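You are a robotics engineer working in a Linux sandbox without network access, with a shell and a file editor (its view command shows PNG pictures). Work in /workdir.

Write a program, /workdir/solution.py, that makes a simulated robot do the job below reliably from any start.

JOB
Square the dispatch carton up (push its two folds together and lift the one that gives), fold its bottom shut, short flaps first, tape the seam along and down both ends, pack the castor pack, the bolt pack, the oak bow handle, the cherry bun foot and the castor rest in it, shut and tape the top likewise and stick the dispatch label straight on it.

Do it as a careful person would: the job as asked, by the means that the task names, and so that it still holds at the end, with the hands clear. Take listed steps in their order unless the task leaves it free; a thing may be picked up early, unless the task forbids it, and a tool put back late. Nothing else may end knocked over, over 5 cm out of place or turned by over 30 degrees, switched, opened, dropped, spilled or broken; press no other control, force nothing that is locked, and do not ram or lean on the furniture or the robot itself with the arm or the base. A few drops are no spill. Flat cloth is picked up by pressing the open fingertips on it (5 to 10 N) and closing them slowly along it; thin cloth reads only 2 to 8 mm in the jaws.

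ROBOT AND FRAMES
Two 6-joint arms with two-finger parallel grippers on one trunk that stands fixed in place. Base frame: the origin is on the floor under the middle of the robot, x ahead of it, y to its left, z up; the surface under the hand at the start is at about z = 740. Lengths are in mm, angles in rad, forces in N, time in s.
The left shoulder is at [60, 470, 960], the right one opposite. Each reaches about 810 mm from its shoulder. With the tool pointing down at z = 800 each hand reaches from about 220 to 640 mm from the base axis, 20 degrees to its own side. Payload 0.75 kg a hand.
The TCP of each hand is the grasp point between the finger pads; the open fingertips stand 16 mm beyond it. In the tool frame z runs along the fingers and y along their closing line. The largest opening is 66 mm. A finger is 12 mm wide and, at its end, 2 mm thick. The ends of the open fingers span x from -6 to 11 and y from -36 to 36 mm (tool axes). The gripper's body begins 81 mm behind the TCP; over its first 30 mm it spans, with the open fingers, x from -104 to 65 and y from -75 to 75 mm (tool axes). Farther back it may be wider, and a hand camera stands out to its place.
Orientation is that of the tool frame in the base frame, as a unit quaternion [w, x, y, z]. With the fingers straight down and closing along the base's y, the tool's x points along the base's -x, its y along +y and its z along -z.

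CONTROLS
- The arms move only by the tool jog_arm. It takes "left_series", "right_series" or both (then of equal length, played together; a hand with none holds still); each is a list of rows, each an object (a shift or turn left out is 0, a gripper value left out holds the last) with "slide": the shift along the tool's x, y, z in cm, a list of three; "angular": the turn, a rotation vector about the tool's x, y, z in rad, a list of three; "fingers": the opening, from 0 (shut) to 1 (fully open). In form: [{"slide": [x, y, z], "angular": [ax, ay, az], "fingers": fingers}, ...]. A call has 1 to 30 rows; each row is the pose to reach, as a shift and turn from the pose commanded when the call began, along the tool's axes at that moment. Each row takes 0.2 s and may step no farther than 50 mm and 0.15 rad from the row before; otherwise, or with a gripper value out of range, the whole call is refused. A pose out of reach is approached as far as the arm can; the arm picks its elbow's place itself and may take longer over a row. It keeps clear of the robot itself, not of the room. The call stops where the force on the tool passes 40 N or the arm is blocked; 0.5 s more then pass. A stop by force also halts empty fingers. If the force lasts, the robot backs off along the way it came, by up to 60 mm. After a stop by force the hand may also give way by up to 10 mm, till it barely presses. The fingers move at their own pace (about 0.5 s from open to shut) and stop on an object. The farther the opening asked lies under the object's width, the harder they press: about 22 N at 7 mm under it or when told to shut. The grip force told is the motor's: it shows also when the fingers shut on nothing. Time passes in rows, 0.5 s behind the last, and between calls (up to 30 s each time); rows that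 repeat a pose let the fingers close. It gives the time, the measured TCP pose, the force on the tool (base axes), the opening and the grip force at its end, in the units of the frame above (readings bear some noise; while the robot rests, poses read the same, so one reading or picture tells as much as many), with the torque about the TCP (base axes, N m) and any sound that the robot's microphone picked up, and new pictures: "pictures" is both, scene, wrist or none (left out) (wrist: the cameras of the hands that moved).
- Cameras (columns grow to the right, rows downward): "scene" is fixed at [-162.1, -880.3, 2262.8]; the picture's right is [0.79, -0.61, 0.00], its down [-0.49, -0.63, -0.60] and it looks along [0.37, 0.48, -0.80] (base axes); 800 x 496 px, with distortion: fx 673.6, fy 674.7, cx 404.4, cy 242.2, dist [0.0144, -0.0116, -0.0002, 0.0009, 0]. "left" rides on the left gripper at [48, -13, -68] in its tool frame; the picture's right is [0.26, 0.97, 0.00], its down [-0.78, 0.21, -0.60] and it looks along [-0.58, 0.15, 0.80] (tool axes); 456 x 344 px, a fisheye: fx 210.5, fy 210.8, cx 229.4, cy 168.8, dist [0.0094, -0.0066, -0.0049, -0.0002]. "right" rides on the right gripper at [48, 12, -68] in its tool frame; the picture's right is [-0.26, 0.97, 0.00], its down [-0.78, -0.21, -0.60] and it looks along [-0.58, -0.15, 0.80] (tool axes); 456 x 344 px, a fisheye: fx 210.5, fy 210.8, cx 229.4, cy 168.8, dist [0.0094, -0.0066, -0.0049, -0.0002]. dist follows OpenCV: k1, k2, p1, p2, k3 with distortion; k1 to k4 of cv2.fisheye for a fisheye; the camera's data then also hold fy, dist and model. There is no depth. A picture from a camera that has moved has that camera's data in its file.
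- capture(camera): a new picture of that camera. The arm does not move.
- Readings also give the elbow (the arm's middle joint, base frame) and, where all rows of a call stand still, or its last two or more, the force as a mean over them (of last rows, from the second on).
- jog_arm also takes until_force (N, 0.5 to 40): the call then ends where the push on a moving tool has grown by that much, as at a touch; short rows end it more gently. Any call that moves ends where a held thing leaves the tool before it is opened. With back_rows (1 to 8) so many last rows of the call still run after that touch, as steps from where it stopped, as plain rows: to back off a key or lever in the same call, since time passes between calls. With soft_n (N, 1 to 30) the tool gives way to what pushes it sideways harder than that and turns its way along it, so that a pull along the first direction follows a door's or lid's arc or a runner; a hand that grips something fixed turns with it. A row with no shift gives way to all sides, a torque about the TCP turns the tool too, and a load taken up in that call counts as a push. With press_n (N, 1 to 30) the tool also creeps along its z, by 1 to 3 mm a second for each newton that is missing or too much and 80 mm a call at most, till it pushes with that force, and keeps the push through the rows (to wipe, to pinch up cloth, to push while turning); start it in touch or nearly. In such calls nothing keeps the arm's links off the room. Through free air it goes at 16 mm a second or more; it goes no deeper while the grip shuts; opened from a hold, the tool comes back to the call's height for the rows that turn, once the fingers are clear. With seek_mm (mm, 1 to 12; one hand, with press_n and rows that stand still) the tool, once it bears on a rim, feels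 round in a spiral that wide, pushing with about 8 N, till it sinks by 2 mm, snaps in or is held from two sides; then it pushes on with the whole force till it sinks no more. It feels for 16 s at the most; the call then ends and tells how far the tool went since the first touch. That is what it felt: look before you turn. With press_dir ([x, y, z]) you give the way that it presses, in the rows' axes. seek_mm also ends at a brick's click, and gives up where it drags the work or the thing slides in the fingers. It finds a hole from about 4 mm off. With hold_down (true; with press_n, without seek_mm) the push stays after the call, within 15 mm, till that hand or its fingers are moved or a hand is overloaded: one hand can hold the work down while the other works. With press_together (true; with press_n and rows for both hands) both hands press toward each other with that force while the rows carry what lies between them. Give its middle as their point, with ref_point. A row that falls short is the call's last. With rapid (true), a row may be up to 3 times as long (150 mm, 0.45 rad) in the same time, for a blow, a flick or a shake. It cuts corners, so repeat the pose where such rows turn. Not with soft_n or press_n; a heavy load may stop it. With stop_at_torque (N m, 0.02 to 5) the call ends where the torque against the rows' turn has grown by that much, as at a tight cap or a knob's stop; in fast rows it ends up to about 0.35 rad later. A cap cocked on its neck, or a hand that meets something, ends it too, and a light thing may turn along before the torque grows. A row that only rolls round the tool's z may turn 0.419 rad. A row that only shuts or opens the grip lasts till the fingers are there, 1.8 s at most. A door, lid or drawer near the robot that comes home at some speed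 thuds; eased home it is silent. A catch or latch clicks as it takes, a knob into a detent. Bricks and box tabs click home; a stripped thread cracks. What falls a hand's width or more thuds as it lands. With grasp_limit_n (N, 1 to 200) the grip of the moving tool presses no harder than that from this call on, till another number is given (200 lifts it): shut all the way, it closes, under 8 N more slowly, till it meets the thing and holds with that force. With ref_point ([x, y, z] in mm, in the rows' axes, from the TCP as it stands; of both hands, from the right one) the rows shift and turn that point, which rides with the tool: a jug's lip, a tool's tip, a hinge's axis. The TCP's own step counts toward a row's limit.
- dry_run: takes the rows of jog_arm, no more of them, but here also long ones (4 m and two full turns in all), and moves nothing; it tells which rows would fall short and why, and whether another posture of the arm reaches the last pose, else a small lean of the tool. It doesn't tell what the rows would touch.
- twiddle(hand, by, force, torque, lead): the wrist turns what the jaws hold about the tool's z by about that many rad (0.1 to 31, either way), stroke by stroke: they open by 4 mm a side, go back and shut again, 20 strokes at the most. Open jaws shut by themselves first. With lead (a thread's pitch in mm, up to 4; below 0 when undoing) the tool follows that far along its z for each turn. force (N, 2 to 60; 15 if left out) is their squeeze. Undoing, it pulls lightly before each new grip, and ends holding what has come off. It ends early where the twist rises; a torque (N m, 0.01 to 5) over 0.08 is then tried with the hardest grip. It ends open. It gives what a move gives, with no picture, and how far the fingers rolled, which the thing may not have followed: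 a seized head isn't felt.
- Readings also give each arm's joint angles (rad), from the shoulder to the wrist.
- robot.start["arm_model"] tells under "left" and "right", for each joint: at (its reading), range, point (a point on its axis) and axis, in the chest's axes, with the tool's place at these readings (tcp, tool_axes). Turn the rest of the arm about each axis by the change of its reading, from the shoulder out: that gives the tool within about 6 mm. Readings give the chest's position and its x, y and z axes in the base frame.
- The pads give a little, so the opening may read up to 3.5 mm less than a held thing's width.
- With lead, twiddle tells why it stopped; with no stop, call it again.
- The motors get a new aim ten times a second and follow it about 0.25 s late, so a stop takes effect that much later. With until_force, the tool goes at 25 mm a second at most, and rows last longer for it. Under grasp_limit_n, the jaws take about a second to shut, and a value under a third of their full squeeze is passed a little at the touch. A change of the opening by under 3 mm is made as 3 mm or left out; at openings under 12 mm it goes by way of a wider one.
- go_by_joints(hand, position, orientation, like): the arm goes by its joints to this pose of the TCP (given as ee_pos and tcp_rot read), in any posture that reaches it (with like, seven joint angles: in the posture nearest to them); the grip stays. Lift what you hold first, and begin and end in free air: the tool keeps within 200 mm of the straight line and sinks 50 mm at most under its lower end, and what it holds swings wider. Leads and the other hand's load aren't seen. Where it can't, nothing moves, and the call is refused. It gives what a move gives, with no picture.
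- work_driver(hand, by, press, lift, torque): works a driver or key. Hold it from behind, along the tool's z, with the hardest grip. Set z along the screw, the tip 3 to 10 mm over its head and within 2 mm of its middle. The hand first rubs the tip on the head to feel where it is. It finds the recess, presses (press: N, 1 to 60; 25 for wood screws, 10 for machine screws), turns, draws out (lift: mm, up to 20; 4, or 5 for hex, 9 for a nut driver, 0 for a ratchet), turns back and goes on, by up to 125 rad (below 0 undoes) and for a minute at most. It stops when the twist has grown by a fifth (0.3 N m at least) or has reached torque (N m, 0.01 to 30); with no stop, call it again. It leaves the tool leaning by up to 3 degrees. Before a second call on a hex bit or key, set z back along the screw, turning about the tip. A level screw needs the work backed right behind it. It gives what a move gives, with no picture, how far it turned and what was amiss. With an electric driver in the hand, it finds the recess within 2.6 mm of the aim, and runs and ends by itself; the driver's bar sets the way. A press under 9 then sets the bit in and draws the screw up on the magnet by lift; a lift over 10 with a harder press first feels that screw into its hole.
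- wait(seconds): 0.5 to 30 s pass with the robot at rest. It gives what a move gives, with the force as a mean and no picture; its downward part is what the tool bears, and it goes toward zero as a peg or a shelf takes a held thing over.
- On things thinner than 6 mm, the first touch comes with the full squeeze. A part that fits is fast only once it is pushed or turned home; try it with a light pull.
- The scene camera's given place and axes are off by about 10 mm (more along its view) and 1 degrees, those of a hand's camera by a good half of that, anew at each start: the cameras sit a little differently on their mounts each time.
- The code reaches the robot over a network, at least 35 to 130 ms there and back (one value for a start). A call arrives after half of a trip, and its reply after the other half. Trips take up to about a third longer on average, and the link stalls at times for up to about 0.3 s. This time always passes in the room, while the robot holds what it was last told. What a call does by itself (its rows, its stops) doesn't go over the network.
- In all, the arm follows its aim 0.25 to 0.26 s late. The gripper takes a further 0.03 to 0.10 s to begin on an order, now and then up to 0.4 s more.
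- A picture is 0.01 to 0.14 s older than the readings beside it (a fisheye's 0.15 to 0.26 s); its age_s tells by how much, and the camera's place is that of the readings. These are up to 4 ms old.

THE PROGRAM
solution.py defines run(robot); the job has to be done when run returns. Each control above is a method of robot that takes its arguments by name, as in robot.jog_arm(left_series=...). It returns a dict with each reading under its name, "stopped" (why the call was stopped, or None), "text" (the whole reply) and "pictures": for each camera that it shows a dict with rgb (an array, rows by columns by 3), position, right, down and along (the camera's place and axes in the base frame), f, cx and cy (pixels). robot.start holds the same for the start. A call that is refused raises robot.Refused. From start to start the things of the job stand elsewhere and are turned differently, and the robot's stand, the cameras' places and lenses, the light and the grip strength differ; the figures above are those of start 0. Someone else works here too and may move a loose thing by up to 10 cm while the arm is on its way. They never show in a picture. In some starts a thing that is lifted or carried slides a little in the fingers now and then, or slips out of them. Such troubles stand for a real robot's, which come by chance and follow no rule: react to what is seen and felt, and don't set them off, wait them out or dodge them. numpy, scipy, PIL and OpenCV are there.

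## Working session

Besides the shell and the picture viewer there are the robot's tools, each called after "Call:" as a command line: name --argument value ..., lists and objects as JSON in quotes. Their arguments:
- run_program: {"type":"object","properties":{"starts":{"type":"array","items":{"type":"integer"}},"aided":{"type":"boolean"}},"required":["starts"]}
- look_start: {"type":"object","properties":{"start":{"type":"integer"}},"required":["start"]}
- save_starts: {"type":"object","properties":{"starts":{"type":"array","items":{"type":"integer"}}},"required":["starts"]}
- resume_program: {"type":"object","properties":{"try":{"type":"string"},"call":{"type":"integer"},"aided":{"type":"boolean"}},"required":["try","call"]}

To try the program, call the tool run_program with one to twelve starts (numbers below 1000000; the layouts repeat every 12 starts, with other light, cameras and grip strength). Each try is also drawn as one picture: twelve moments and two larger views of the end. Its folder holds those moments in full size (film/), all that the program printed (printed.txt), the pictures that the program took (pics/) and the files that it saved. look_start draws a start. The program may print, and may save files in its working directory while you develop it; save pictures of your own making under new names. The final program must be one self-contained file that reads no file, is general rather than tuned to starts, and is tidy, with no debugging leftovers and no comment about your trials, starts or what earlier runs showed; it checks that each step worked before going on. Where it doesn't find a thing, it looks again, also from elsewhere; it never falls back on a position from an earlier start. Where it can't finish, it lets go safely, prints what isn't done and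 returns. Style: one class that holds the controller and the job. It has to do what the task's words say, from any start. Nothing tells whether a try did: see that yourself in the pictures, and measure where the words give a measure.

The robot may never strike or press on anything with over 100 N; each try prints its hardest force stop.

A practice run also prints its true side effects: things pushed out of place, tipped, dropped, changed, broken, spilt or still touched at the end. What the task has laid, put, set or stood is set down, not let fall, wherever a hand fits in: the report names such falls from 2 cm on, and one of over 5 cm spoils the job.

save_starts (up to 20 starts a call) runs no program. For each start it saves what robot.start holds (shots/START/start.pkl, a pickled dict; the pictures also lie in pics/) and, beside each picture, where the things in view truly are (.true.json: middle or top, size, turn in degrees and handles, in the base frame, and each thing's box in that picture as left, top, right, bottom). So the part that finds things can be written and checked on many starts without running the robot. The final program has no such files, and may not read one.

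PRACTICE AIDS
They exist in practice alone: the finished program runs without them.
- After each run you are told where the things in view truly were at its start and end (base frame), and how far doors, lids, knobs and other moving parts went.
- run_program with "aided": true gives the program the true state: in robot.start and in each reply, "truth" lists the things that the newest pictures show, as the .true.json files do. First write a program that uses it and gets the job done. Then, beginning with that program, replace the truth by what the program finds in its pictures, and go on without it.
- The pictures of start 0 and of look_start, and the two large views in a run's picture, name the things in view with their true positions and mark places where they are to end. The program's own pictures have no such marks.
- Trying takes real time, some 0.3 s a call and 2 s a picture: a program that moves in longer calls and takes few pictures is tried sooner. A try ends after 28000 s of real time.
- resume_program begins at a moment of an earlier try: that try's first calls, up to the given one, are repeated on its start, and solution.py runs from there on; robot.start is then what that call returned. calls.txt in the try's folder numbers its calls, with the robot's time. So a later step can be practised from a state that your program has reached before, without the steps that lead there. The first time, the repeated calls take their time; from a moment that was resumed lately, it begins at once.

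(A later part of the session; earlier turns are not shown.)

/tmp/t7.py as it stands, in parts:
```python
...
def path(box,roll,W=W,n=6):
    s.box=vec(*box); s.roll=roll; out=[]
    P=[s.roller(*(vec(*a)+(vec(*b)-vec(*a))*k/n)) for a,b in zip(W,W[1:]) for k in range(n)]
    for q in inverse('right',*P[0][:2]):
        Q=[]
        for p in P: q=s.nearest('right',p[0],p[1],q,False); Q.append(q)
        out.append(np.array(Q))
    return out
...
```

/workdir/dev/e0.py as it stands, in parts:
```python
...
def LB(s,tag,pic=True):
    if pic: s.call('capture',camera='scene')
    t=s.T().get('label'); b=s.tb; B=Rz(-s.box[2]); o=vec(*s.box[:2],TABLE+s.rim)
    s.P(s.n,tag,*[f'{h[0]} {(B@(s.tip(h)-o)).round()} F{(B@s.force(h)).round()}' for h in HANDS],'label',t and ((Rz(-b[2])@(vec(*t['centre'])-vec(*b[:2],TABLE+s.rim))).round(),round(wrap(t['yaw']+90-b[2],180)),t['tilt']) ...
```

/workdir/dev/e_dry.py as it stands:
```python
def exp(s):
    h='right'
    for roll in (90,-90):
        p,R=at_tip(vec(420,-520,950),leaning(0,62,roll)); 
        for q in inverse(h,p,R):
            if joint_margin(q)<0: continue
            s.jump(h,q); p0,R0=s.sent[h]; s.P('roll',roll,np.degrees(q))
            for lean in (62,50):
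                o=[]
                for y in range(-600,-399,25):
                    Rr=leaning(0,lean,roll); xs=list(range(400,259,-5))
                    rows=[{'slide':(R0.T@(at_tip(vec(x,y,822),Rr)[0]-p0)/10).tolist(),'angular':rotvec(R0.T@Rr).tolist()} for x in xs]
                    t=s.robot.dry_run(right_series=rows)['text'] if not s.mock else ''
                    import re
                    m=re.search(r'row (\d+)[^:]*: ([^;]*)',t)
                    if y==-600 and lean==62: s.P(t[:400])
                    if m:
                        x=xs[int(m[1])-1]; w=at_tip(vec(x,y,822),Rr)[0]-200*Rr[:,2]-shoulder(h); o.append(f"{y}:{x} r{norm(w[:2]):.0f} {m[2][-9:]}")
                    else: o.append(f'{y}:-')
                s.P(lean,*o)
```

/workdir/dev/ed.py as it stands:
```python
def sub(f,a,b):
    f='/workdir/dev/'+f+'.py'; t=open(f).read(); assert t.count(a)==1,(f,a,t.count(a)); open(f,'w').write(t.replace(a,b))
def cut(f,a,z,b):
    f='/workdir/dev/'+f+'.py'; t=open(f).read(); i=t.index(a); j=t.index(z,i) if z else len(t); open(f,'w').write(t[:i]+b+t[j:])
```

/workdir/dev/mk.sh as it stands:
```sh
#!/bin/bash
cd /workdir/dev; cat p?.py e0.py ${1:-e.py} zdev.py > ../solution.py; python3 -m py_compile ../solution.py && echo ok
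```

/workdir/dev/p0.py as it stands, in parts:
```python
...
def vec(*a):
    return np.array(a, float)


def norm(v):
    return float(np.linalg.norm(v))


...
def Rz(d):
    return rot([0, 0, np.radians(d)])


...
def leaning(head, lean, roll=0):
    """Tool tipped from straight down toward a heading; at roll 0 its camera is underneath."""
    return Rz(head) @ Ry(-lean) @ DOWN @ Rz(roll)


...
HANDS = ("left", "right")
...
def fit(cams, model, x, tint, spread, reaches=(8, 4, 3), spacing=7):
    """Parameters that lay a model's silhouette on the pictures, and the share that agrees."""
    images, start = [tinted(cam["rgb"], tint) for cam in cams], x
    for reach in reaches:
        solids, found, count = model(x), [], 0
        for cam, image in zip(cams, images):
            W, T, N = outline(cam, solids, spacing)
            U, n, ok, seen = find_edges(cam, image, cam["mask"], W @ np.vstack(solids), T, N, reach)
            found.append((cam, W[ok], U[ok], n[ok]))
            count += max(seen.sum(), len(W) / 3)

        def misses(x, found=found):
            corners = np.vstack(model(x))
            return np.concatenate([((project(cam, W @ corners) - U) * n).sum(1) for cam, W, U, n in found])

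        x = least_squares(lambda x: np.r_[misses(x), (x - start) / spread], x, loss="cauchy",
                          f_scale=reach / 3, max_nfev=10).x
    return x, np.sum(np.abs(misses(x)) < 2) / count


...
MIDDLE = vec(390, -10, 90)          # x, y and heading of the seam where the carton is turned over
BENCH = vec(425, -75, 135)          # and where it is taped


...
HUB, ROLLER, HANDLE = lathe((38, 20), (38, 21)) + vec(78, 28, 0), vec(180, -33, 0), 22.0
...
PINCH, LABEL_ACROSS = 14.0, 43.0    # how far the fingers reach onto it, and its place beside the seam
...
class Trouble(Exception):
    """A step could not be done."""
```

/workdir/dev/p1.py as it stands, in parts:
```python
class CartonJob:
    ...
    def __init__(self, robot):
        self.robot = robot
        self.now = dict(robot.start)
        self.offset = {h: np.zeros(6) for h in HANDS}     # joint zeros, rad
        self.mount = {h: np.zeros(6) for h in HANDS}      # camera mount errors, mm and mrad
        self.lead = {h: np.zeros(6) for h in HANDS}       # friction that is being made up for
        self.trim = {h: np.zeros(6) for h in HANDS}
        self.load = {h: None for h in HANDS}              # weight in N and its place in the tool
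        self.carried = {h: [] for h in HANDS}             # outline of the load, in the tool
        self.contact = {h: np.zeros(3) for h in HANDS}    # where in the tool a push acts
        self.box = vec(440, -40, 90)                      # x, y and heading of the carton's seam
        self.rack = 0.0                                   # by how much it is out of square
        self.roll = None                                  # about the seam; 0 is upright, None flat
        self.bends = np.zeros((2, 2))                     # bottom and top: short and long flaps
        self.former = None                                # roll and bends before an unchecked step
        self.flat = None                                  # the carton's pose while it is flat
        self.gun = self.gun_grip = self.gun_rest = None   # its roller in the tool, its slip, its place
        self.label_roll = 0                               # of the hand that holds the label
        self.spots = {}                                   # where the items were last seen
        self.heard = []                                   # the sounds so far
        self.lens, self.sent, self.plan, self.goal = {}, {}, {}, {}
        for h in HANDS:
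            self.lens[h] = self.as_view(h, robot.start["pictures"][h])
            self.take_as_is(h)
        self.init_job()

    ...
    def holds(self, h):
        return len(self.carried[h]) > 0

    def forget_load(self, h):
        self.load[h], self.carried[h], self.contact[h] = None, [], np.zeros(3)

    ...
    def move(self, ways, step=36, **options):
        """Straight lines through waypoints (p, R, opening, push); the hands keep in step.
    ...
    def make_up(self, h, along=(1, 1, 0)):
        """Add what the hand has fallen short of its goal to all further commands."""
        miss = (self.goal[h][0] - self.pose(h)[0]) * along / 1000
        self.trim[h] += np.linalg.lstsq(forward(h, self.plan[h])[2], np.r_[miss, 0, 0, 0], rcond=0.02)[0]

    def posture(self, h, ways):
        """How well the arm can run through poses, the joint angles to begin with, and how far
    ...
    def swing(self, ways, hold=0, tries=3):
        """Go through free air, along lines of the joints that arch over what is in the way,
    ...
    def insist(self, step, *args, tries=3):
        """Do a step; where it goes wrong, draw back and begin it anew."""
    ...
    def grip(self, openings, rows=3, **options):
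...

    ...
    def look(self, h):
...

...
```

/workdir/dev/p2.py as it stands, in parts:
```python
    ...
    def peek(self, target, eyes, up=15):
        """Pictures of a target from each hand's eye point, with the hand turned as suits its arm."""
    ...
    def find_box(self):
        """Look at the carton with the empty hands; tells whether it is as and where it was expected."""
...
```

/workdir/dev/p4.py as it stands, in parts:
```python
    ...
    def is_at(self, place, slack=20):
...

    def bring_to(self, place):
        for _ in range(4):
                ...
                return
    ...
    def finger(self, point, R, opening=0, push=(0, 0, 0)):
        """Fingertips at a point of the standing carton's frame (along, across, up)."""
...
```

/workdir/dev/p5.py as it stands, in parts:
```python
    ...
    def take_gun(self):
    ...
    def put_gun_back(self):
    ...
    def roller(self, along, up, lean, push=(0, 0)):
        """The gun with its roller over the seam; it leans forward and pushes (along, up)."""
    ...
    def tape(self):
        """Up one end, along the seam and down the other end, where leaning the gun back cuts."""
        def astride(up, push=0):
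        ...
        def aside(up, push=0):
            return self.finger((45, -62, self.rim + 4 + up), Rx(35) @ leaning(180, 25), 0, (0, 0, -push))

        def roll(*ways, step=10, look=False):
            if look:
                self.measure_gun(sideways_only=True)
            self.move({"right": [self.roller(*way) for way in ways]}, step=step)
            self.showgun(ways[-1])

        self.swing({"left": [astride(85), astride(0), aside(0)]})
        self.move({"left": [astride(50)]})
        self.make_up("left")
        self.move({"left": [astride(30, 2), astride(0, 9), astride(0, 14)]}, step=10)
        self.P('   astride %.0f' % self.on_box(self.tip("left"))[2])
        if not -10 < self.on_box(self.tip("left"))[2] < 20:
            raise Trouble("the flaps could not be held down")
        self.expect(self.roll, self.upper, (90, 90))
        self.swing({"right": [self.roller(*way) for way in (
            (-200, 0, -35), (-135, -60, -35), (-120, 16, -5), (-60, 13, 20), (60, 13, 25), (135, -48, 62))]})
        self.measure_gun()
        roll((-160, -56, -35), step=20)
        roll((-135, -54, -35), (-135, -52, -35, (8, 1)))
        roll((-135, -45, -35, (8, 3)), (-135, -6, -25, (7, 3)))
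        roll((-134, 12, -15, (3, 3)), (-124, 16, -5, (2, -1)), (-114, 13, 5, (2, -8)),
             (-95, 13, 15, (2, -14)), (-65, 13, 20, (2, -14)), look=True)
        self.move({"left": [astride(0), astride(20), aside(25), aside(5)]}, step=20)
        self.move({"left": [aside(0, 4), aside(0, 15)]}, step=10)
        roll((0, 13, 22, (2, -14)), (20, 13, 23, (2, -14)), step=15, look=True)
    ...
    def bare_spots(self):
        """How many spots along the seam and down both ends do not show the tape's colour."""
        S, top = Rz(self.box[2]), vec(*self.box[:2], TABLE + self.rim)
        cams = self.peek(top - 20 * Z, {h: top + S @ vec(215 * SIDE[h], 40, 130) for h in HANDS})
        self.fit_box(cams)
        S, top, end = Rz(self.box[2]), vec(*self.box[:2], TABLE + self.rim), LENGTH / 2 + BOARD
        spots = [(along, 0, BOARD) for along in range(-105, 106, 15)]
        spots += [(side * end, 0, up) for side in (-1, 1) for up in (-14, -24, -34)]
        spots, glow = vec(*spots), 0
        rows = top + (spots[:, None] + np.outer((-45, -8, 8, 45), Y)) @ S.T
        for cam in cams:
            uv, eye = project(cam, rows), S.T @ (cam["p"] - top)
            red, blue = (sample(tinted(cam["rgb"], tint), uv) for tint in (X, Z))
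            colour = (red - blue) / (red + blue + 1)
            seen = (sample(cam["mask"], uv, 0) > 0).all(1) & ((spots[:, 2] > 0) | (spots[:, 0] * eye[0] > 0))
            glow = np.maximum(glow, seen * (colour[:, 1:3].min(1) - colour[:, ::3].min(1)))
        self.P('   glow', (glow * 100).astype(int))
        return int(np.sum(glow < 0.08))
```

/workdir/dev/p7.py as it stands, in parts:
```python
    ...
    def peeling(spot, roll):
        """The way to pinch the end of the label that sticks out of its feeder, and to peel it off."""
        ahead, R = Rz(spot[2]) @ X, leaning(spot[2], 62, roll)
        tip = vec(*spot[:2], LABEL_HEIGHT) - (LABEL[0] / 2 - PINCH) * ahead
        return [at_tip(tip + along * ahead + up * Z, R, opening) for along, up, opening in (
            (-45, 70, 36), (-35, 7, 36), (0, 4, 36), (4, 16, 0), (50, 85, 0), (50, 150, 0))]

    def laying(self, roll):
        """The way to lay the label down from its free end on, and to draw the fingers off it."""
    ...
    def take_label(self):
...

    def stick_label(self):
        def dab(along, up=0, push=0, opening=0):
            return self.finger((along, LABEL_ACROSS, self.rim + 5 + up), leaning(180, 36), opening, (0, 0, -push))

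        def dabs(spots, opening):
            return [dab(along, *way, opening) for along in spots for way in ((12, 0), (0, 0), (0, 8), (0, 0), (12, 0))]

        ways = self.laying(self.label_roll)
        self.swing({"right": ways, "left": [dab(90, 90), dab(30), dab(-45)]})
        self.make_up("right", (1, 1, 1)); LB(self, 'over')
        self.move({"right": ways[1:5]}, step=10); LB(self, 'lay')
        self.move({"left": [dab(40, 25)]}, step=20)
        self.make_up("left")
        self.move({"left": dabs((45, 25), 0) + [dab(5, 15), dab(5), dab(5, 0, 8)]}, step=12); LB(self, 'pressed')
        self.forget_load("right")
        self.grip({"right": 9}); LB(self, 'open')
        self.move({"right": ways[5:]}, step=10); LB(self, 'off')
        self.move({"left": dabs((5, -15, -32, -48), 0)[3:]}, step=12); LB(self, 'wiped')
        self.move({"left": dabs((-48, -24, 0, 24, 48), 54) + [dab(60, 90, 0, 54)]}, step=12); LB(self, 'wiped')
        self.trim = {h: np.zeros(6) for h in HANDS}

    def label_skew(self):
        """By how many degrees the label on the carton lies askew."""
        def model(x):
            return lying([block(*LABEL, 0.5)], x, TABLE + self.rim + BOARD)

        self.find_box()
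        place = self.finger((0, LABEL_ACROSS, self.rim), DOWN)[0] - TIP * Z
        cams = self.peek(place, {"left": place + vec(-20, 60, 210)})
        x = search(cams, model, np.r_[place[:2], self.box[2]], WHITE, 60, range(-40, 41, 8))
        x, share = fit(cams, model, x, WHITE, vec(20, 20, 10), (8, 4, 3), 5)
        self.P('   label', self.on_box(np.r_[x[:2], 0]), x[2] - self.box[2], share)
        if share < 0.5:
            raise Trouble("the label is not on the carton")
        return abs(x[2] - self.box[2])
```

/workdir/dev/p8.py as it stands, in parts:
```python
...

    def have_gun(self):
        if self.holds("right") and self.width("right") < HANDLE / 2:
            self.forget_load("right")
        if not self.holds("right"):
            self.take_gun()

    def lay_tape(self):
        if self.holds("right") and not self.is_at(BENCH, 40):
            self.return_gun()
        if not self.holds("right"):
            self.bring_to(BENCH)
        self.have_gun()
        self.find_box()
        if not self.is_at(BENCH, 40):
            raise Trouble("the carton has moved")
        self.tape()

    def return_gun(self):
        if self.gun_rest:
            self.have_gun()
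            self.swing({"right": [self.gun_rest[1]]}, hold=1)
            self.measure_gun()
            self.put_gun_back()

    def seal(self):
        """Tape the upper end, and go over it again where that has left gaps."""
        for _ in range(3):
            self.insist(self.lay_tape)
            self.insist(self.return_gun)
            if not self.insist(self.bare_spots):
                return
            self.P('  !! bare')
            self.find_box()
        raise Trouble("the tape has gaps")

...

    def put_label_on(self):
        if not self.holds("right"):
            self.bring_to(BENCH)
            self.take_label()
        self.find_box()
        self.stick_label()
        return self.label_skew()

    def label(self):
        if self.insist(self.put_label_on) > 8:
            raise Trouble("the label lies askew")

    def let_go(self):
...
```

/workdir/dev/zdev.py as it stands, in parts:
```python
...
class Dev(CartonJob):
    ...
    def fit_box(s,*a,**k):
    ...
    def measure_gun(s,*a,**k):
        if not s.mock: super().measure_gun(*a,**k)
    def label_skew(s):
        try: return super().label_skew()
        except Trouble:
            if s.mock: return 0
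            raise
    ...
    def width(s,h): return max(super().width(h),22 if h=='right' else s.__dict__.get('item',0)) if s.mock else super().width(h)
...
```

```bash
cd /workdir
python3 - <<'E'
import sys; sys.path.insert(0,'/workdir/dev')
from ed import *
sub('p0','''    return x, np.sum(np.abs(misses(x)) < 2) / count
''','''    slack = [1.2 + 1.5 * cam["f"] / np.linalg.norm(W @ np.vstack(solids) - cam["p"], axis=1) for cam, W, _, _ in found]
    return x, np.sum(np.abs(misses(x)) < np.concatenate(slack)) / count
''')
sub('p5','''        self.swing({"left": [astride(85), astride(0), aside(0)]})
''','''        def course():
            return [self.roller(*way) for way in (
                (-200, 0, -35), (-135, -60, -35), (-120, 16, -5), (-60, 13, 20), (60, 13, 25), (140, -5, 62),
                (135, -48, 62), (185, 30, 35))]

        if abs(self.gun_grip[2] - 55) > 12 or self.posture("right", course())[2] < -0.03:
            raise Trouble("the tape gun sits badly in the hand")
        self.swing({"left": [astride(85), astride(0), aside(0)]})
''')
sub('p5','''        self.swing({"right": [self.roller(*way) for way in (
            (-200, 0, -35), (-135, -60, -35), (-120, 16, -5), (-60, 13, 20), (60, 13, 25), (135, -48, 62))]})
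''','''        self.swing({"right": course()})
''')
sub('p5','''        self.fit_box(cams)
''','''        cams += self.peek(top, {"left": top + S @ vec(50, 40, 220)})
        self.fit_box(cams)
''')
sub('p5',"colour[:, ::3].min(1)","colour[:, ::3].mean(1)")
cut('p8','    def have_gun','    def seal','''    def lay_tape(self):
        self.return_gun()
        self.bring_to(BENCH)
        self.take_gun()
        self.find_box()
        if not self.is_at(BENCH, 40):
            raise Trouble("the carton has moved")
        self.tape()

    def return_gun(self):
        if not self.gun_rest:
            return
        if self.width("right") < HANDLE / 2 or not self.holds("right"):
            self.forget_load("right")
            self.take_gun()
        self.swing({"right": [self.gun_rest[1]]}, hold=1)
        self.measure_gun()
        self.put_gun_back()

''')
sub('p8',"            self.insist(self.lay_tape)\n","            self.insist(self.lay_tape, tries=4)\n")
cut('p8','    def put_label_on','    def label(self)','''    def put_label_on(self):
        if not self.holds("right"):
            self.bring_to(DESK)
        if not self.label_laid:
            if not self.holds("right"):
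                self.take_label()
            self.find_box()
            self.lay_label()
        self.rub_label()
        return self.label_skew()

''')
sub('p0','BENCH = vec(425, -75, 135)          # and where it is taped\n','BENCH = vec(425, -75, 135)          # where it is taped\nDESK = vec(417, -69, 135)           # and where it is labelled\n')
sub('p1','        self.label_roll = 0                               # of the hand that holds the label\n','        self.label_roll = 0                               # of the hand that holds the label\n        self.label_laid = False\n')
sub('p7','ahead, R = Rz(spot[2]) @ X, leaning(spot[2], 62, roll)','ahead, R = Rz(spot[2]) @ X, leaning(spot[2], np.interp(spot[0], (430, 450), (51, 62)), roll)')
sub('p7','(-45, 70, 36), (-35, 7, 36)','(-32, 70, 36), (-25, 7, 36)')
cut('p7','    def stick_label','    def label_skew','''    def dab(self, along, up=0, push=0, opening=0):
        return self.finger((along, LABEL_ACROSS, self.rim + 5 + up), leaning(180, 36), opening, (0, 0, -push))

    def dabs(self, spots, opening):
        return [self.dab(along, *way, opening) for along in spots for way in ((12, 0), (0, 0), (0, 8), (0, 0), (12, 0))]

    def lay_label(self):
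        """The left hand presses the free end down and holds it while the right one lets go."""
        dab, ways = self.dab, self.laying(self.label_roll)
        self.swing({"right": ways, "left": [dab(90, 90), dab(30), dab(-45)]})
        self.make_up("right", (1, 1, 1)); LB(self, 'over'); self.look('left'); self.look('right')
        self.move({"right": ways[1:5]}, step=10); LB(self, 'lay')
        self.move({"left": [dab(40, 25)]}, step=20)
        self.make_up("left")
        self.move({"left": self.dabs((45, 25), 0) + [dab(5, 15), dab(5), dab(5, 0, 8)]}, step=12); LB(self, 'pressed')
        self.label_laid = True
        self.forget_load("right")
        self.grip({"right": 9})
        self.move({"right": ways[5:]}, step=10); LB(self, 'off')
        self.move({"left": [dab(5), dab(5, 30)]}, step=12)

    def rub_label(self):
        ways = self.dabs((-15, -32, -48), 0) + self.dabs((-48, -24, 0, 24, 48), 54) + [self.dab(60, 90, 0, 54)]
        self.swing({"left": [self.dab(5, 30), self.dab(-48), self.dab(48)]})
        self.move({"left": ways}, step=12); LB(self, 'wiped')
        self.trim = {h: np.zeros(6) for h in HANDS}

''')
sub('p7','''            raise Trouble("the label is not on the carton")''','''            self.label_laid = False
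            raise Trouble("the label is not on the carton")''')
E
sh dev/mk.sh; dev/mall 4 6 9 10 11 1 3 5 7
```

```text
ok
4 real 11 s, sim 640 s
6 real 11 s, sim 649 s
9 real 11 s, sim 659 s
10 real 11 s, sim 639 s
11 real 11 s, sim 643 s
1 real 11 s, sim 664 s
3 real 11 s, sim 636 s
5 real 11 s, sim 640 s
7 real 11 s, sim 636 s
```

Call:
run_program --starts '[18,21,22,23,28,25,27,29]' --aided true

```text
start 18: the program ran to its end; ended at 706 s after 372 calls; force stops 0; side effects: none; picture: runs/076_start18/film.png
truly, at the start (base frame, mm): castor pack middle [709.0, 243.0, 757.0], turned -111.0 degrees; dispatch carton inside top [445.0, 40.0, 828.0], turned -90.0 degrees; bolt pack middle [554.0, 308.0, 755.0], turned 55.0 degrees; oak bow handle middle [440.0, 267.0, 755.0], turned -149.0 degrees; cherry bun foot middle [407.0, 397.0, 759.0], turned -148.0 degrees; castor rest middle [327.0, 278.0, 749.0], turned -41.0 degrees; dispatch label middle [575.0, -490.0, 815.0], turned -90.0 degrees; dispatch carton back bottom flap middle [396.0, -130.0, 752.0], turned to 0.0 degrees (shut 90.0, open 0.0); dispatch carton front bottom flap middle [396.0, 40.0, 742.0], turned to 0.0 degrees (shut 90.0, open 0.0); dispatch carton left bottom flap middle [400.0, 75.0, 749.0], turned to 0.0 degrees (shut 90.0, open 0.0); dispatch carton right bottom flap middle [400.0, -165.0, 745.0], turned to -0.0 degrees (shut 90.0, open 0.0); dispatch carton back wall middle [490.0, -130.0, 752.0], turned to 178.0 degrees (shut 90.0, open 0.0); dispatch carton left wall middle [490.0, 75.0, 749.0], turned to 2.0 degrees (shut 90.0, open 0.0); dispatch carton right wall middle [490.0, -165.0, 745.0], turned to 2.0 degrees (shut 90.0, open 0.0);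 dispatch carton left top flap middle [580.0, 75.0, 749.0], turned to 0.0 degrees (shut 90.0, open 0.0)
truly, at the end (base frame, mm): dispatch carton middle [488.0, -36.0, 792.0], turned -47.0 degrees; dispatch label middle [393.0, -125.0, 845.0], turned 44.0 degrees; dispatch carton left top flap middle [372.0, -40.0, 839.0], turned to 90.0 degrees (shut 90.0, open 0.0); dispatch carton back top flap middle [395.0, -127.0, 843.0], turned to 90.2 degrees (shut 90.0, open 0.0); dispatch carton front top flap middle [457.0, -66.0, 843.0], turned to 90.2 degrees (shut 90.0, open 0.0); dispatch carton right top flap middle [480.0, -154.0, 839.0], turned to 90.0 degrees (shut 90.0, open 0.0); dispatch carton back wall middle [363.0, -157.0, 792.0], turned to 90.6 degrees (shut 90.0, open 0.0); dispatch carton left wall middle [342.0, -9.0, 792.0], turned to 89.4 degrees (shut 90.0, open 0.0); dispatch carton right wall middle [510.0, -185.0, 792.0], turned to 89.4 degrees (shut 90.0, open 0.0); red tape gun middle [502.0, -352.0, 769.0], turned -1.0 degrees; label feeder middle [601.0, -490.0, 777.0], turned -90.0 degrees
truly, parts that move: dispatch carton back bottom flap turns from 90 (shut) to 0 (open) degrees: 0 at the start, 0 to 90.3 on the way, 90 at the end; dispatch carton front bottom flap turns from 90 (shut) to 0 (open) degrees: 0 at the start, -0.3 to 90.3 on the way, 90 at the end; dispatch carton left bottom flap turns from 90 (shut) to 0 (open) degrees: 0 at the start, 0 to 147.2 on the way, 89.8 at the end; dispatch carton right bottom flap turns from 90 (shut) to 0 (open) degrees: -0 at the start, -0 to 147.3 on the way, 89.8 at the end; dispatch carton back wall turns from 90 (shut) to 0 (open) degrees: 178 at the start, 45 to 178 on the way, 90.6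 at the end; dispatch carton left wall turns from 90 (shut) to 0 (open) degrees: 2 at the start, 2 to 135 on the way, 89.4 at the end; dispatch carton right wall turns from 90 (shut) to 0 (open) degrees: 2 at the start, 2 to 135 on the way, 89.4 at the end; dispatch carton left top flap turns from 90 (shut) to 0 (open) degrees: 0 at the start, 0 to 147 on the way, 90 at the end
The carton is packed, taped and labelled.

start 21: the program ran to its end; ended at 759 s after 397 calls; force stops 0; side effects: none; picture: runs/076_start21/film.png
truly, at the start (base frame, mm): castor pack middle [703.0, 250.0, 757.0], turned 24.0 degrees; dispatch carton inside top [444.0, 72.0, 828.0], turned -92.0 degrees; bolt pack middle [426.0, 306.0, 755.0], turned 176.0 degrees; oak bow handle middle [503.0, 432.0, 755.0], turned -30.0 degrees; cherry bun foot middle [686.0, 160.0, 759.0], turned 110.0 degrees; castor rest middle [582.0, 293.0, 749.0], turned 8.0 degrees; dispatch label middle [739.0, -459.0, 815.0], turned -74.0 degrees; dispatch carton back bottom flap middle [389.0, -96.0, 752.0], turned to 0.0 degrees (shut 90.0, open 0.0); dispatch carton right bottom flap middle [392.0, -132.0, 745.0], turned to -0.0 degrees (shut 90.0, open 0.0); dispatch carton back wall middle [483.0, -99.0, 752.0], turned to 178.0 degrees (shut 90.0, open 0.0); dispatch carton front bottom flap middle [395.0, 74.0, 742.0], turned to 0.0 degrees (shut 90.0, open 0.0); dispatch carton left bottom flap middle [400.0, 108.0, 749.0], turned to 0.0 degrees (shut 90.0, open 0.0); dispatch carton right wall middle [482.0, -134.0, 745.0], turned to 2.0 degrees (shut 90.0, open 0.0); dispatch carton left wall middle [489.0, 106.0, 749.0], turned to 2.0 degrees (shut 90.0, open 0.0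); dispatch carton back top flap middle [577.0, -102.0, 752.0], turned to 0.0 degrees (shut 90.0, open 0.0); dispatch carton right top flap middle [572.0, -137.0, 745.0], turned to -0.0 degrees (shut 90.0, open 0.0)
truly, at the end (base frame, mm): dispatch carton middle [492.0, -18.0, 792.0], turned -47.0 degrees; dispatch label middle [405.0, -115.0, 845.0], turned 44.0 degrees; dispatch carton left top flap middle [376.0, -21.0, 839.0], turned to 90.0 degrees (shut 90.0, open 0.0); dispatch carton back top flap middle [398.0, -109.0, 843.0], turned to 90.2 degrees (shut 90.0, open 0.0); dispatch carton front top flap middle [461.0, -48.0, 843.0], turned to 90.2 degrees (shut 90.0, open 0.0); dispatch carton right top flap middle [484.0, -136.0, 839.0], turned to 90.0 degrees (shut 90.0, open 0.0); dispatch carton back wall middle [367.0, -139.0, 792.0], turned to 90.6 degrees (shut 90.0, open 0.0); dispatch carton left wall middle [346.0, 10.0, 792.0], turned to 89.4 degrees (shut 90.0, open 0.0); dispatch carton right wall middle [513.0, -167.0, 792.0], turned to 89.4 degrees (shut 90.0, open 0.0); red tape gun middle [666.0, -287.0, 769.0], turned 0.0 degrees
truly, parts that move: dispatch carton back bottom flap turns from 90 (shut) to 0 (open) degrees: 0 at the start, -1.1 to 90.3 on the way, 90 at the end; dispatch carton right bottom flap turns from 90 (shut) to 0 (open) degrees: -0 at the start, -0 to 147.5 on the way, 89.8 at the end; dispatch carton back wall turns from 90 (shut) to 0 (open) degrees: 178 at the start, 45 to 178 on the way, 90.6 at the end; dispatch carton front bottom flap turns from 90 (shut) to 0 (open) degrees: 0 at the start, -1.2 to 90.3 on the way, 90 at the end; dispatch carton left bottom flap turns from 90 (shut) to 0 (open) degrees: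 0 at the start, 0 to 147.5 on the way, 89.8 at the end; dispatch carton right wall turns from 90 (shut) to 0 (open) degrees: 2 at the start, 2 to 135 on the way, 89.4 at the end; dispatch carton left wall turns from 90 (shut) to 0 (open) degrees: 2 at the start, 2 to 135 on the way, 89.4 at the end; dispatch carton back top flap turns from 90 (shut) to 0 (open) degrees: 0 at the start, 0 to 90.3 on the way, 90.2 at the end
The carton is packed, taped and labelled.

start 22: the program ran to its end; ended at 727 s after 380 calls; force stops 1, the hardest at 44 N; side effects: none; picture: runs/076_start22/film.png
truly, at the start (base frame, mm): dispatch carton middle [440.0, 40.0, 742.0], turned -90.0 degrees; castor pack middle [640.0, 226.0, 757.0], turned 125.0 degrees; dispatch carton inside top [395.0, 40.0, 828.0], turned -90.0 degrees; bolt pack middle [482.0, 369.0, 755.0], turned -172.0 degrees; oak bow handle middle [429.0, 223.0, 755.0], turned -171.0 degrees; cherry bun foot middle [325.0, 225.0, 759.0], turned -90.0 degrees; castor rest middle [356.0, 353.0, 749.0], turned -173.0 degrees; dispatch label middle [525.0, -490.0, 815.0], turned -90.0 degrees; dispatch carton back bottom flap middle [346.0, -130.0, 752.0], turned to 0.0 degrees (shut 90.0, open 0.0); dispatch carton front bottom flap middle [346.0, 40.0, 742.0], turned to 0.0 degrees (shut 90.0, open 0.0); dispatch carton left bottom flap middle [350.0, 75.0, 749.0], turned to 0.0 degrees (shut 90.0, open 0.0); dispatch carton back wall middle [440.0, -130.0, 752.0], turned to 178.0 degrees (shut 90.0, open 0.0); dispatch carton right bottom flap middle [350.0, -165.0, 745.0], turned to -0.0 degrees (shut 90.0, open 0.0); dispatch carton left wall middle [440.0, 75.0, 749.0], turned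 to 2.0 degrees (shut 90.0, open 0.0); dispatch carton right wall middle [440.0, -165.0, 745.0], turned to 2.0 degrees (shut 90.0, open 0.0); dispatch carton back top flap middle [534.0, -130.0, 752.0], turned to 0.0 degrees (shut 90.0, open 0.0)
truly, at the end (base frame, mm): dispatch carton middle [481.0, -19.0, 792.0], turned -45.0 degrees; dispatch label middle [388.0, -106.0, 845.0], turned 46.0 degrees; dispatch carton back top flap middle [386.0, -108.0, 843.0], turned to 90.2 degrees (shut 90.0, open 0.0); dispatch carton left top flap middle [362.0, -24.0, 839.0], turned to 90.0 degrees (shut 90.0, open 0.0); dispatch carton front top flap middle [450.0, -49.0, 843.0], turned to 90.2 degrees (shut 90.0, open 0.0); dispatch carton right top flap middle [474.0, -133.0, 839.0], turned to 90.0 degrees (shut 90.0, open 0.0); dispatch carton back wall middle [355.0, -139.0, 792.0], turned to 88.7 degrees (shut 90.0, open 0.0); dispatch carton left wall middle [332.0, 7.0, 792.0], turned to 91.3 degrees (shut 90.0, open 0.0); dispatch carton right wall middle [504.0, -165.0, 792.0], turned to 91.3 degrees (shut 90.0, open 0.0); red tape gun middle [456.0, -352.0, 769.0], turned 0.0 degrees; label feeder middle [551.0, -490.0, 777.0], turned -90.0 degrees; leaflet middle [799.0, -50.0, 873.0], turned -90.0 degrees
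truly, parts that move: dispatch carton back bottom flap turns from 90 (shut) to 0 (open) degrees: 0 at the start, 0 to 90.3 on the way, 90 at the end; dispatch carton front bottom flap turns from 90 (shut) to 0 (open) degrees: 0 at the start, -0.2 to 90.3 on the way, 90 at the end; dispatch carton left bottom flap turns from 90 (shut) to 0 (open) degrees: 0 at the start, 0 to 147.6 on the way, 89.8 at the end; dispatch carton back wall turns from 90 (shut) to 0 (open) degrees: 178 at the start, 45 to 178 on the way, 88.7 at the end; dispatch carton right bottom flap turns from 90 (shut) to 0 (open) degrees: -0 at the start, -0 to 147.2 on the way, 89.8 at the end; dispatch carton left wall turns from 90 (shut) to 0 (open) degrees: 2 at the start, 2 to 135 on the way, 91.3 at the end; dispatch carton right wall turns from 90 (shut) to 0 (open) degrees: 2 at the start, 2 to 135 on the way, 91.3 at the end; dispatch carton back top flap turns from 90 (shut) to 0 (open) degrees: 0 at the start, -1.5 to 90.3 on the way, 90.2 at the end
The carton is packed, taped and labelled.

start 23: the program ran to its end; ended at 390 s after 228 calls; force stops 0; side effects: none; picture: runs/076_start23/film.png
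truly, at the start (base frame, mm): castor pack middle [684.0, 342.0, 757.0], turned -152.0 degrees; dispatch carton inside top [430.0, 19.0, 828.0], turned -102.0 degrees; bolt pack middle [466.0, 283.0, 755.0], turned -44.0 degrees; oak bow handle middle [673.0, 146.0, 755.0], turned -48.0 degrees; cherry bun foot middle [538.0, 418.0, 759.0], turned 165.0 degrees; castor rest middle [366.0, 281.0, 749.0], turned -48.0 degrees; dispatch label middle [444.0, -547.0, 815.0], turned -63.0 degrees; dispatch carton back bottom flap middle [347.0, -138.0, 752.0], turned to 0.0 degrees (shut 90.0, open 0.0); dispatch carton right bottom flap middle [344.0, -173.0, 745.0], turned to -0.0 degrees (shut 90.0, open 0.0); dispatch carton front bottom flap middle [382.0, 29.0, 742.0], turned to 0.0 degrees (shut 90.0, open 0.0); dispatch carton left bottom flap middle [393.0, 62.0, 749.0], turned to 0.0 degrees (shut 90.0, open 0.0); dispatch carton back wall middle [439.0, -157.0, 752.0], turned to 178.0 degrees (shut 90.0, open 0.0); dispatch carton right wall middle [432.0, -191.0, 745.0], turned to 2.0 degrees (shut 90.0, open 0.0); dispatch carton left wall middle [481.0, 44.0, 749.0], turned to 2.0 degrees (shut 90.0, open 0.0); dispatch carton back top flap middle [531.0, -176.0, 752.0], turned to 0.0 degrees (shut 90.0, open 0.0); dispatch carton right top flap middle [520.0, -210.0, 745.0], turned to -0.0 degrees (shut 90.0, open 0.0)
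truly, at the end (base frame, mm): dispatch carton middle [364.0, -143.0, 876.0], turned -46.0 degrees; castor pack middle [684.0, 342.0, 757.0], turned -152.0 degrees; dispatch carton inside top [427.0, -83.0, 921.0], turned -46.0 degrees; bolt pack middle [466.0, 283.0, 755.0], turned -44.0 degrees; oak bow handle middle [673.0, 146.0, 755.0], turned -48.0 degrees; cherry bun foot middle [538.0, 418.0, 759.0], turned 165.0 degrees; castor rest middle [366.0, 281.0, 749.0], turned -48.0 degrees; dispatch label middle [444.0, -547.0, 815.0], turned -63.0 degrees; dispatch carton left bottom flap middle [372.0, -27.0, 923.0], turned to 90.0 degrees (shut 90.0, open 0.0); dispatch carton back bottom flap middle [459.0, -53.0, 927.0], turned to 90.3 degrees (shut 90.0, open 0.0); dispatch carton left wall middle [342.0, 4.0, 876.0], turned to 89.4 degrees (shut 90.0, open 0.0); dispatch carton front bottom flap middle [395.0, -113.0, 927.0], turned to 90.3 degrees (shut 90.0, open 0.0); dispatch carton right bottom flap middle [482.0, -140.0, 923.0], turned to 90.0 degrees (shut 90.0, open 0.0); dispatch carton back wall middle [490.0, -23.0, 876.0], turned to 90.6 degrees (shut 90.0, open 0.0); dispatch carton right wall middle [512.0, -171.0, 876.0], turned to 89.4 degrees (shut 90.0, open 0.0); dispatch carton left top flap middle [342.0, 4.0, 787.0], turned to -0.0 degrees (shut 90.0, open 0.0)
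truly, parts that move: dispatch carton back bottom flap turns from 90 (shut) to 0 (open) degrees: 0 at the start, -0.5 to 90.3 on the way, 90.3 at the end; dispatch carton right bottom flap turns from 90 (shut) to 0 (open) degrees: -0 at the start, -0 to 147.1 on the way, 90 at the end; dispatch carton front bottom flap turns from 90 (shut) to 0 (open) degrees: 0 at the start, -0.6 to 90.3 on the way, 90.3 at the end; dispatch carton left bottom flap turns from 90 (shut) to 0 (open) degrees: 0 at the start, 0 to 147.5 on the way, 90 at the end; dispatch carton back wall turns from 90 (shut) to 0 (open) degrees: 178 at the start, 45 to 178 on the way, 90.6 at the end; dispatch carton right wall turns from 90 (shut) to 0 (open) degrees: 2 at the start, 2 to 135 on the way, 89.4 at the end; dispatch carton left wall turns from 90 (shut) to 0 (open) degrees: 2 at the start, 2 to 135 on the way, 89.4 at the end; dispatch carton back top flap turns from 90 (shut) to 0 (open) degrees: 0 at the start, -3.1 to 2.5 on the way, 0.8 at the end
Stopped because the tape gun was not found. Not done: tape the bottom, stand it upright, pack it, fold its top shut, tape the top, label it.

start 28: the program ran to its end; ended at 330 s after 203 calls; force stops 0; side effects: none; picture: runs/076_start28/film.png
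truly, at the start (base frame, mm): castor pack middle [517.0, 269.0, 757.0], turned 110.0 degrees; dispatch carton inside top [363.0, 40.0, 828.0], turned -96.0 degrees; bolt pack middle [626.0, 336.0, 755.0], turned -111.0 degrees; oak bow handle middle [408.0, 375.0, 755.0], turned 41.0 degrees; cherry bun foot middle [358.0, 230.0, 759.0], turned 155.0 degrees; castor rest middle [265.0, 303.0, 749.0], turned -136.0 degrees; dispatch label middle [411.0, -520.0, 815.0], turned -85.0 degrees; dispatch carton front bottom flap middle [314.0, 46.0, 742.0], turned to 0.0 degrees (shut 90.0, open 0.0); dispatch carton back wall middle [390.0, -133.0, 752.0], turned to 178.0 degrees (shut 90.0, open 0.0); dispatch carton back bottom flap middle [297.0, -123.0, 752.0], turned to 0.0 degrees (shut 90.0, open 0.0); dispatch carton left bottom flap middle [322.0, 80.0, 749.0], turned to 0.0 degrees (shut 90.0, open 0.0); dispatch carton left wall middle [411.0, 71.0, 749.0], turned to 2.0 degrees (shut 90.0, open 0.0); dispatch carton front top flap middle [501.0, 26.0, 742.0], turned to 0.0 degrees (shut 90.0, open 0.0); dispatch carton back top flap middle [483.0, -143.0, 752.0], turned to 0.0 degrees (shut 90.0, open 0.0); dispatch carton left top flap middle [501.0, 61.0, 749.0], turned to 0.0 degrees (shut 90.0, open 0.0); red tape gun middle [422.0, -350.0, 769.0], turned -2.0 degrees
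truly, at the end (base frame, mm): dispatch carton middle [360.0, -142.0, 876.0], turned -47.0 degrees; castor pack middle [517.0, 269.0, 757.0], turned 110.0 degrees; bolt pack middle [626.0, 336.0, 755.0], turned -111.0 degrees; oak bow handle middle [408.0, 375.0, 755.0], turned 41.0 degrees; cherry bun foot middle [358.0, 230.0, 759.0], turned 155.0 degrees; castor rest middle [265.0, 303.0, 749.0], turned -136.0 degrees; dispatch label middle [411.0, -520.0, 815.0], turned -85.0 degrees; dispatch carton left bottom flap middle [370.0, -25.0, 924.0], turned to 88.4 degrees (shut 90.0, open 0.0); dispatch carton back bottom flap middle [462.0, -47.0, 953.0], turned to 53.3 degrees (shut 90.0, open 0.0); dispatch carton front bottom flap middle [385.0, -119.0, 954.0], turned to 51.1 degrees (shut 90.0, open 0.0); dispatch carton left wall middle [340.0, 6.0, 876.0], turned to 89.6 degrees (shut 90.0, open 0.0); dispatch carton back wall middle [487.0, -23.0, 876.0], turned to 90.4 degrees (shut 90.0, open 0.0); dispatch carton right bottom flap middle [478.0, -139.0, 924.0], turned to 88.3 degrees (shut 90.0, open 0.0); dispatch carton left top flap middle [340.0, 6.0, 787.0], turned to -0.0 degrees (shut 90.0, open 0.0); dispatch carton right wall middle [508.0, -171.0, 876.0], turned to 89.6 degrees (shut 90.0, open 0.0); dispatch carton front top flap middle [361.0, -141.0, 783.0], turned to 0.6 degrees (shut 90.0, open 0.0)
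truly, parts that move: dispatch carton front bottom flap turns from 90 (shut) to 0 (open) degrees: 0 at the start, -1.4 to 90.3 on the way, 51.1 at the end; dispatch carton back wall turns from 90 (shut) to 0 (open) degrees: 178 at the start, 45 to 178 on the way, 90.4 at the end; dispatch carton back bottom flap turns from 90 (shut) to 0 (open) degrees: 0 at the start, -1.5 to 90.3 on the way, 53.3 at the end; dispatch carton left bottom flap turns from 90 (shut) to 0 (open) degrees: 0 at the start, 0 to 147.5 on the way, 88.4 at the end; dispatch carton left wall turns from 90 (shut) to 0 (open) degrees: 2 at the start, 2 to 135 on the way, 89.6 at the end; dispatch carton front top flap turns from 90 (shut) to 0 (open) degrees: 0 at the start, 0 to 3.7 on the way, 0.6 at the end; dispatch carton back top flap turns from 90 (shut) to 0 (open) degrees: 0 at the start, -2.1 to 1.7 on the way, 0.9 at the end; dispatch carton left top flap turns from 90 (shut) to 0 (open) degrees: 0 at the start, 0 to 0 on the way, -0 at the end
Stopped because a move ended early: stopped in row 6 (right hand): the held thing left the tool; the commanded pose is now the measured one. Not done: tape the bottom, stand it upright, pack it, fold its top shut, tape the top, label it.

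start 25: the program ran to its end; ended at 863 s after 469 calls; force stops 0; side effects: none; picture: runs/076_start25/film.png
truly, at the start (base frame, mm): dispatch carton middle [424.0, 24.0, 742.0], turned -74.0 degrees; castor pack middle [605.0, 327.0, 757.0], turned 137.0 degrees; dispatch carton inside top [381.0, 11.0, 828.0], turned -74.0 degrees; bolt pack middle [493.0, 248.0, 755.0], turned 21.0 degrees; oak bow handle middle [442.0, 413.0, 755.0], turned 50.0 degrees; cherry bun foot middle [310.0, 375.0, 759.0], turned -11.0 degrees; castor rest middle [387.0, 275.0, 749.0], turned 28.0 degrees; dispatch label middle [418.0, -533.0, 815.0], turned -76.0 degrees; dispatch carton back bottom flap middle [382.0, -166.0, 752.0], turned to 0.0 degrees (shut 90.0, open 0.0); dispatch carton front bottom flap middle [334.0, -3.0, 742.0], turned to 0.0 degrees (shut 90.0, open 0.0); dispatch carton left bottom flap middle [328.0, 32.0, 749.0], turned to 0.0 degrees (shut 90.0, open 0.0); dispatch carton right bottom flap middle [396.0, -198.0, 745.0], turned to -0.0 degrees (shut 90.0, open 0.0); dispatch carton back wall middle [472.0, -139.0, 752.0], turned to 178.0 degrees (shut 90.0, open 0.0); dispatch carton left wall middle [414.0, 58.0, 749.0], turned to 2.0 degrees (shut 90.0, open 0.0); dispatch carton back top flap middle [562.0, -112.0, 752.0], turned to 0.0 degrees (shut 90.0, open 0.0); dispatch carton front top flap middle [514.0, 50.0, 742.0], turned to 0.0 degrees (shut 90.0, open 0.0)
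truly, at the end (base frame, mm): dispatch label middle [387.0, -112.0, 845.0], turned 47.0 degrees; dispatch carton back top flap middle [386.0, -105.0, 843.0], turned to 90.2 degrees (shut 90.0, open 0.0); dispatch carton left top flap middle [360.0, -21.0, 839.0], turned to 89.9 degrees (shut 90.0, open 0.0); dispatch carton front top flap middle [449.0, -45.0, 843.0], turned to 90.2 degrees (shut 90.0, open 0.0); dispatch carton right top flap middle [475.0, -129.0, 839.0], turned to 89.9 degrees (shut 90.0, open 0.0); dispatch carton back wall middle [356.0, -136.0, 792.0], turned to 88.7 degrees (shut 90.0, open 0.0); dispatch carton left wall middle [330.0, 9.0, 792.0], turned to 91.2 degrees (shut 90.0, open 0.0); dispatch carton right wall middle [505.0, -160.0, 792.0], turned to 91.3 degrees (shut 90.0, open 0.0); red tape gun middle [496.0, -341.0, 769.0], turned 1.0 degrees; label feeder middle [444.0, -527.0, 777.0], turned -76.0 degrees
truly, parts that move: dispatch carton back bottom flap turns from 90 (shut) to 0 (open) degrees: 0 at the start, 0 to 90.3 on the way, 90 at the end; dispatch carton front bottom flap turns from 90 (shut) to 0 (open) degrees: 0 at the start, -0.3 to 90.3 on the way, 90 at the end; dispatch carton left bottom flap turns from 90 (shut) to 0 (open) degrees: 0 at the start, 0 to 148.3 on the way, 89.7 at the end; dispatch carton right bottom flap turns from 90 (shut) to 0 (open) degrees: -0 at the start, -0.3 to 147.7 on the way, 89.7 at the end; dispatch carton back wall turns from 90 (shut) to 0 (open) degrees: 178 at the start, 45 to 178 on the way, 88.7 at the end; dispatch carton left wall turns from 90 (shut) to 0 (open) degrees: 2 at the start, 2 to 135 on the way, 91.2 at the end; dispatch carton back top flap turns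 from 90 (shut) to 0 (open) degrees: 0 at the start, -1.5 to 90.3 on the way, 90.2 at the end; dispatch carton front top flap turns from 90 (shut) to 0 (open) degrees: 0 at the start, 0 to 90.3 on the way, 90.2 at the end
The carton is packed, taped and labelled.

start 27: the program ran to its end; ended at 698 s after 366 calls; force stops 0; side effects: none; picture: runs/076_start27/film.png
truly, at the start (base frame, mm): dispatch carton middle [491.0, 16.0, 742.0], turned -111.0 degrees; castor pack middle [647.0, 286.0, 757.0], turned -155.0 degrees; dispatch carton inside top [449.0, 32.0, 828.0], turned -111.0 degrees; bolt pack middle [469.0, 291.0, 755.0], turned 47.0 degrees; oak bow handle middle [533.0, 409.0, 755.0], turned 169.0 degrees; cherry bun foot middle [372.0, 220.0, 759.0], turned -95.0 degrees; castor rest middle [377.0, 318.0, 749.0], turned 26.0 degrees; dispatch label middle [580.0, -527.0, 815.0], turned -94.0 degrees; dispatch carton back bottom flap middle [342.0, -108.0, 752.0], turned to 0.0 degrees (shut 90.0, open 0.0); dispatch carton right bottom flap middle [333.0, -143.0, 745.0], turned to -0.0 degrees (shut 90.0, open 0.0); dispatch carton back wall middle [429.0, -142.0, 752.0], turned to 178.0 degrees (shut 90.0, open 0.0); dispatch carton front bottom flap middle [403.0, 50.0, 742.0], turned to 0.0 degrees (shut 90.0, open 0.0); dispatch carton left bottom flap middle [420.0, 81.0, 749.0], turned to 0.0 degrees (shut 90.0, open 0.0); dispatch carton left wall middle [503.0, 49.0, 749.0], turned to 2.0 degrees (shut 90.0, open 0.0); dispatch carton back top flap middle [517.0, -176.0, 752.0], turned to 0.0 degrees (shut 90.0, open 0.0); dispatch carton front top flap middle [578.0, -18.0, 742.0], turned to 0.0 degrees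 (shut 90.0, open 0.0)
truly, at the end (base frame, mm): dispatch carton middle [487.0, -24.0, 792.0], turned -45.0 degrees; dispatch label middle [393.0, -111.0, 845.0], turned 46.0 degrees; dispatch carton back top flap middle [391.0, -113.0, 843.0], turned to 90.2 degrees (shut 90.0, open 0.0); dispatch carton left top flap middle [367.0, -30.0, 839.0], turned to 90.0 degrees (shut 90.0, open 0.0); dispatch carton front top flap middle [457.0, -55.0, 843.0], turned to 90.2 degrees (shut 90.0, open 0.0); dispatch carton right top flap middle [481.0, -139.0, 839.0], turned to 90.0 degrees (shut 90.0, open 0.0); dispatch carton back wall middle [361.0, -144.0, 792.0], turned to 88.2 degrees (shut 90.0, open 0.0); dispatch carton left wall middle [337.0, 1.0, 792.0], turned to 91.8 degrees (shut 90.0, open 0.0); dispatch carton right wall middle [511.0, -170.0, 792.0], turned to 91.8 degrees (shut 90.0, open 0.0); red tape gun middle [565.0, -366.0, 769.0], turned 3.0 degrees; label feeder middle [607.0, -528.0, 777.0], turned -94.0 degrees; leaflet middle [821.0, -48.0, 873.0], turned -99.0 degrees
truly, parts that move: dispatch carton back bottom flap turns from 90 (shut) to 0 (open) degrees: 0 at the start, -1.5 to 90.3 on the way, 90 at the end; dispatch carton right bottom flap turns from 90 (shut) to 0 (open) degrees: -0 at the start, -0 to 147.7 on the way, 89.8 at the end; dispatch carton back wall turns from 90 (shut) to 0 (open) degrees: 178 at the start, 45 to 178 on the way, 88.2 at the end; dispatch carton front bottom flap turns from 90 (shut) to 0 (open) degrees: 0 at the start, -1.4 to 90.3 on the way, 90 at the end; dispatch carton left bottom flap turns from 90 (shut) to 0 (open) degrees: 0 at the start, 0 to 148.1 on the way, 89.8 at the end; dispatch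 carton left wall turns from 90 (shut) to 0 (open) degrees: 2 at the start, 2 to 135 on the way, 91.8 at the end; dispatch carton back top flap turns from 90 (shut) to 0 (open) degrees: 0 at the start, -0.7 to 90.3 on the way, 90.2 at the end; dispatch carton front top flap turns from 90 (shut) to 0 (open) degrees: 0 at the start, 0 to 90.3 on the way, 90.2 at the end
The carton is packed, taped and labelled.

start 29: the program ran to its end; ended at 745 s after 372 calls; force stops 0; side effects: none; picture: runs/076_start29/film.png
truly, at the start (base frame, mm): dispatch carton middle [445.0, 53.0, 742.0], turned -92.0 degrees; castor pack middle [416.0, 231.0, 757.0], turned 28.0 degrees; dispatch carton inside top [401.0, 55.0, 828.0], turned -92.0 degrees; bolt pack middle [571.0, 263.0, 755.0], turned 15.0 degrees; oak bow handle middle [515.0, 415.0, 755.0], turned -36.0 degrees; cherry bun foot middle [645.0, 377.0, 759.0], turned -87.0 degrees; castor rest middle [375.0, 312.0, 749.0], turned -89.0 degrees; dispatch label middle [630.0, -521.0, 815.0], turned -92.0 degrees; dispatch carton back bottom flap middle [344.0, -113.0, 752.0], turned to 0.0 degrees (shut 90.0, open 0.0); dispatch carton back wall middle [438.0, -117.0, 752.0], turned to 178.0 degrees (shut 90.0, open 0.0); dispatch carton front bottom flap middle [352.0, 57.0, 742.0], turned to 0.0 degrees (shut 90.0, open 0.0); dispatch carton left bottom flap middle [357.0, 92.0, 749.0], turned to 0.0 degrees (shut 90.0, open 0.0); dispatch carton left wall middle [447.0, 88.0, 749.0], turned to 2.0 degrees (shut 90.0, open 0.0); dispatch carton back top flap middle [532.0, -121.0, 752.0], turned to 0.0 degrees (shut 90.0, open 0.0); dispatch carton front top flap middle [539.0,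 49.0, 742.0], turned to 0.0 degrees (shut 90.0, open 0.0); dispatch carton left top flap middle [537.0, 84.0, 749.0], turned to 0.0 degrees (shut 90.0, open 0.0)
truly, at the end (base frame, mm): dispatch carton middle [489.0, -29.0, 792.0], turned -46.0 degrees; dispatch label middle [401.0, -122.0, 845.0], turned 44.0 degrees; dispatch carton left top flap middle [369.0, -32.0, 839.0], turned to 90.0 degrees (shut 90.0, open 0.0); dispatch carton back top flap middle [392.0, -116.0, 843.0], turned to 90.2 degrees (shut 90.0, open 0.0); dispatch carton front top flap middle [458.0, -59.0, 843.0], turned to 90.2 degrees (shut 90.0, open 0.0); dispatch carton right top flap middle [481.0, -143.0, 839.0], turned to 90.0 degrees (shut 90.0, open 0.0); dispatch carton back wall middle [361.0, -146.0, 792.0], turned to 88.3 degrees (shut 90.0, open 0.0); dispatch carton left wall middle [340.0, 0.0, 792.0], turned to 91.7 degrees (shut 90.0, open 0.0); dispatch carton right wall middle [510.0, -175.0, 792.0], turned to 91.7 degrees (shut 90.0, open 0.0); red tape gun middle [513.0, -317.0, 769.0], turned 2.0 degrees; leaflet middle [801.0, 67.0, 873.0], turned -98.0 degrees
truly, parts that move: dispatch carton back bottom flap turns from 90 (shut) to 0 (open) degrees: 0 at the start, -1.1 to 90.3 on the way, 90 at the end; dispatch carton back wall turns from 90 (shut) to 0 (open) degrees: 178 at the start, 45 to 178 on the way, 88.3 at the end; dispatch carton front bottom flap turns from 90 (shut) to 0 (open) degrees: 0 at the start, -1.4 to 90.3 on the way, 90 at the end; dispatch carton left bottom flap turns from 90 (shut) to 0 (open) degrees: 0 at the start, 0 to 148.1 on the way, 89.8 at the end; dispatch carton left wall turns from 90 (shut) to 0 (open) degrees: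 2 at the start, 2 to 135 on the way, 91.7 at the end; dispatch carton back top flap turns from 90 (shut) to 0 (open) degrees: 0 at the start, -0.8 to 90.3 on the way, 90.2 at the end; dispatch carton front top flap turns from 90 (shut) to 0 (open) degrees: 0 at the start, 0 to 90.3 on the way, 90.2 at the end; dispatch carton left top flap turns from 90 (shut) to 0 (open) degrees: 0 at the start, 0 to 147.1 on the way, 90 at the end
The carton is packed, taped and labelled.
```

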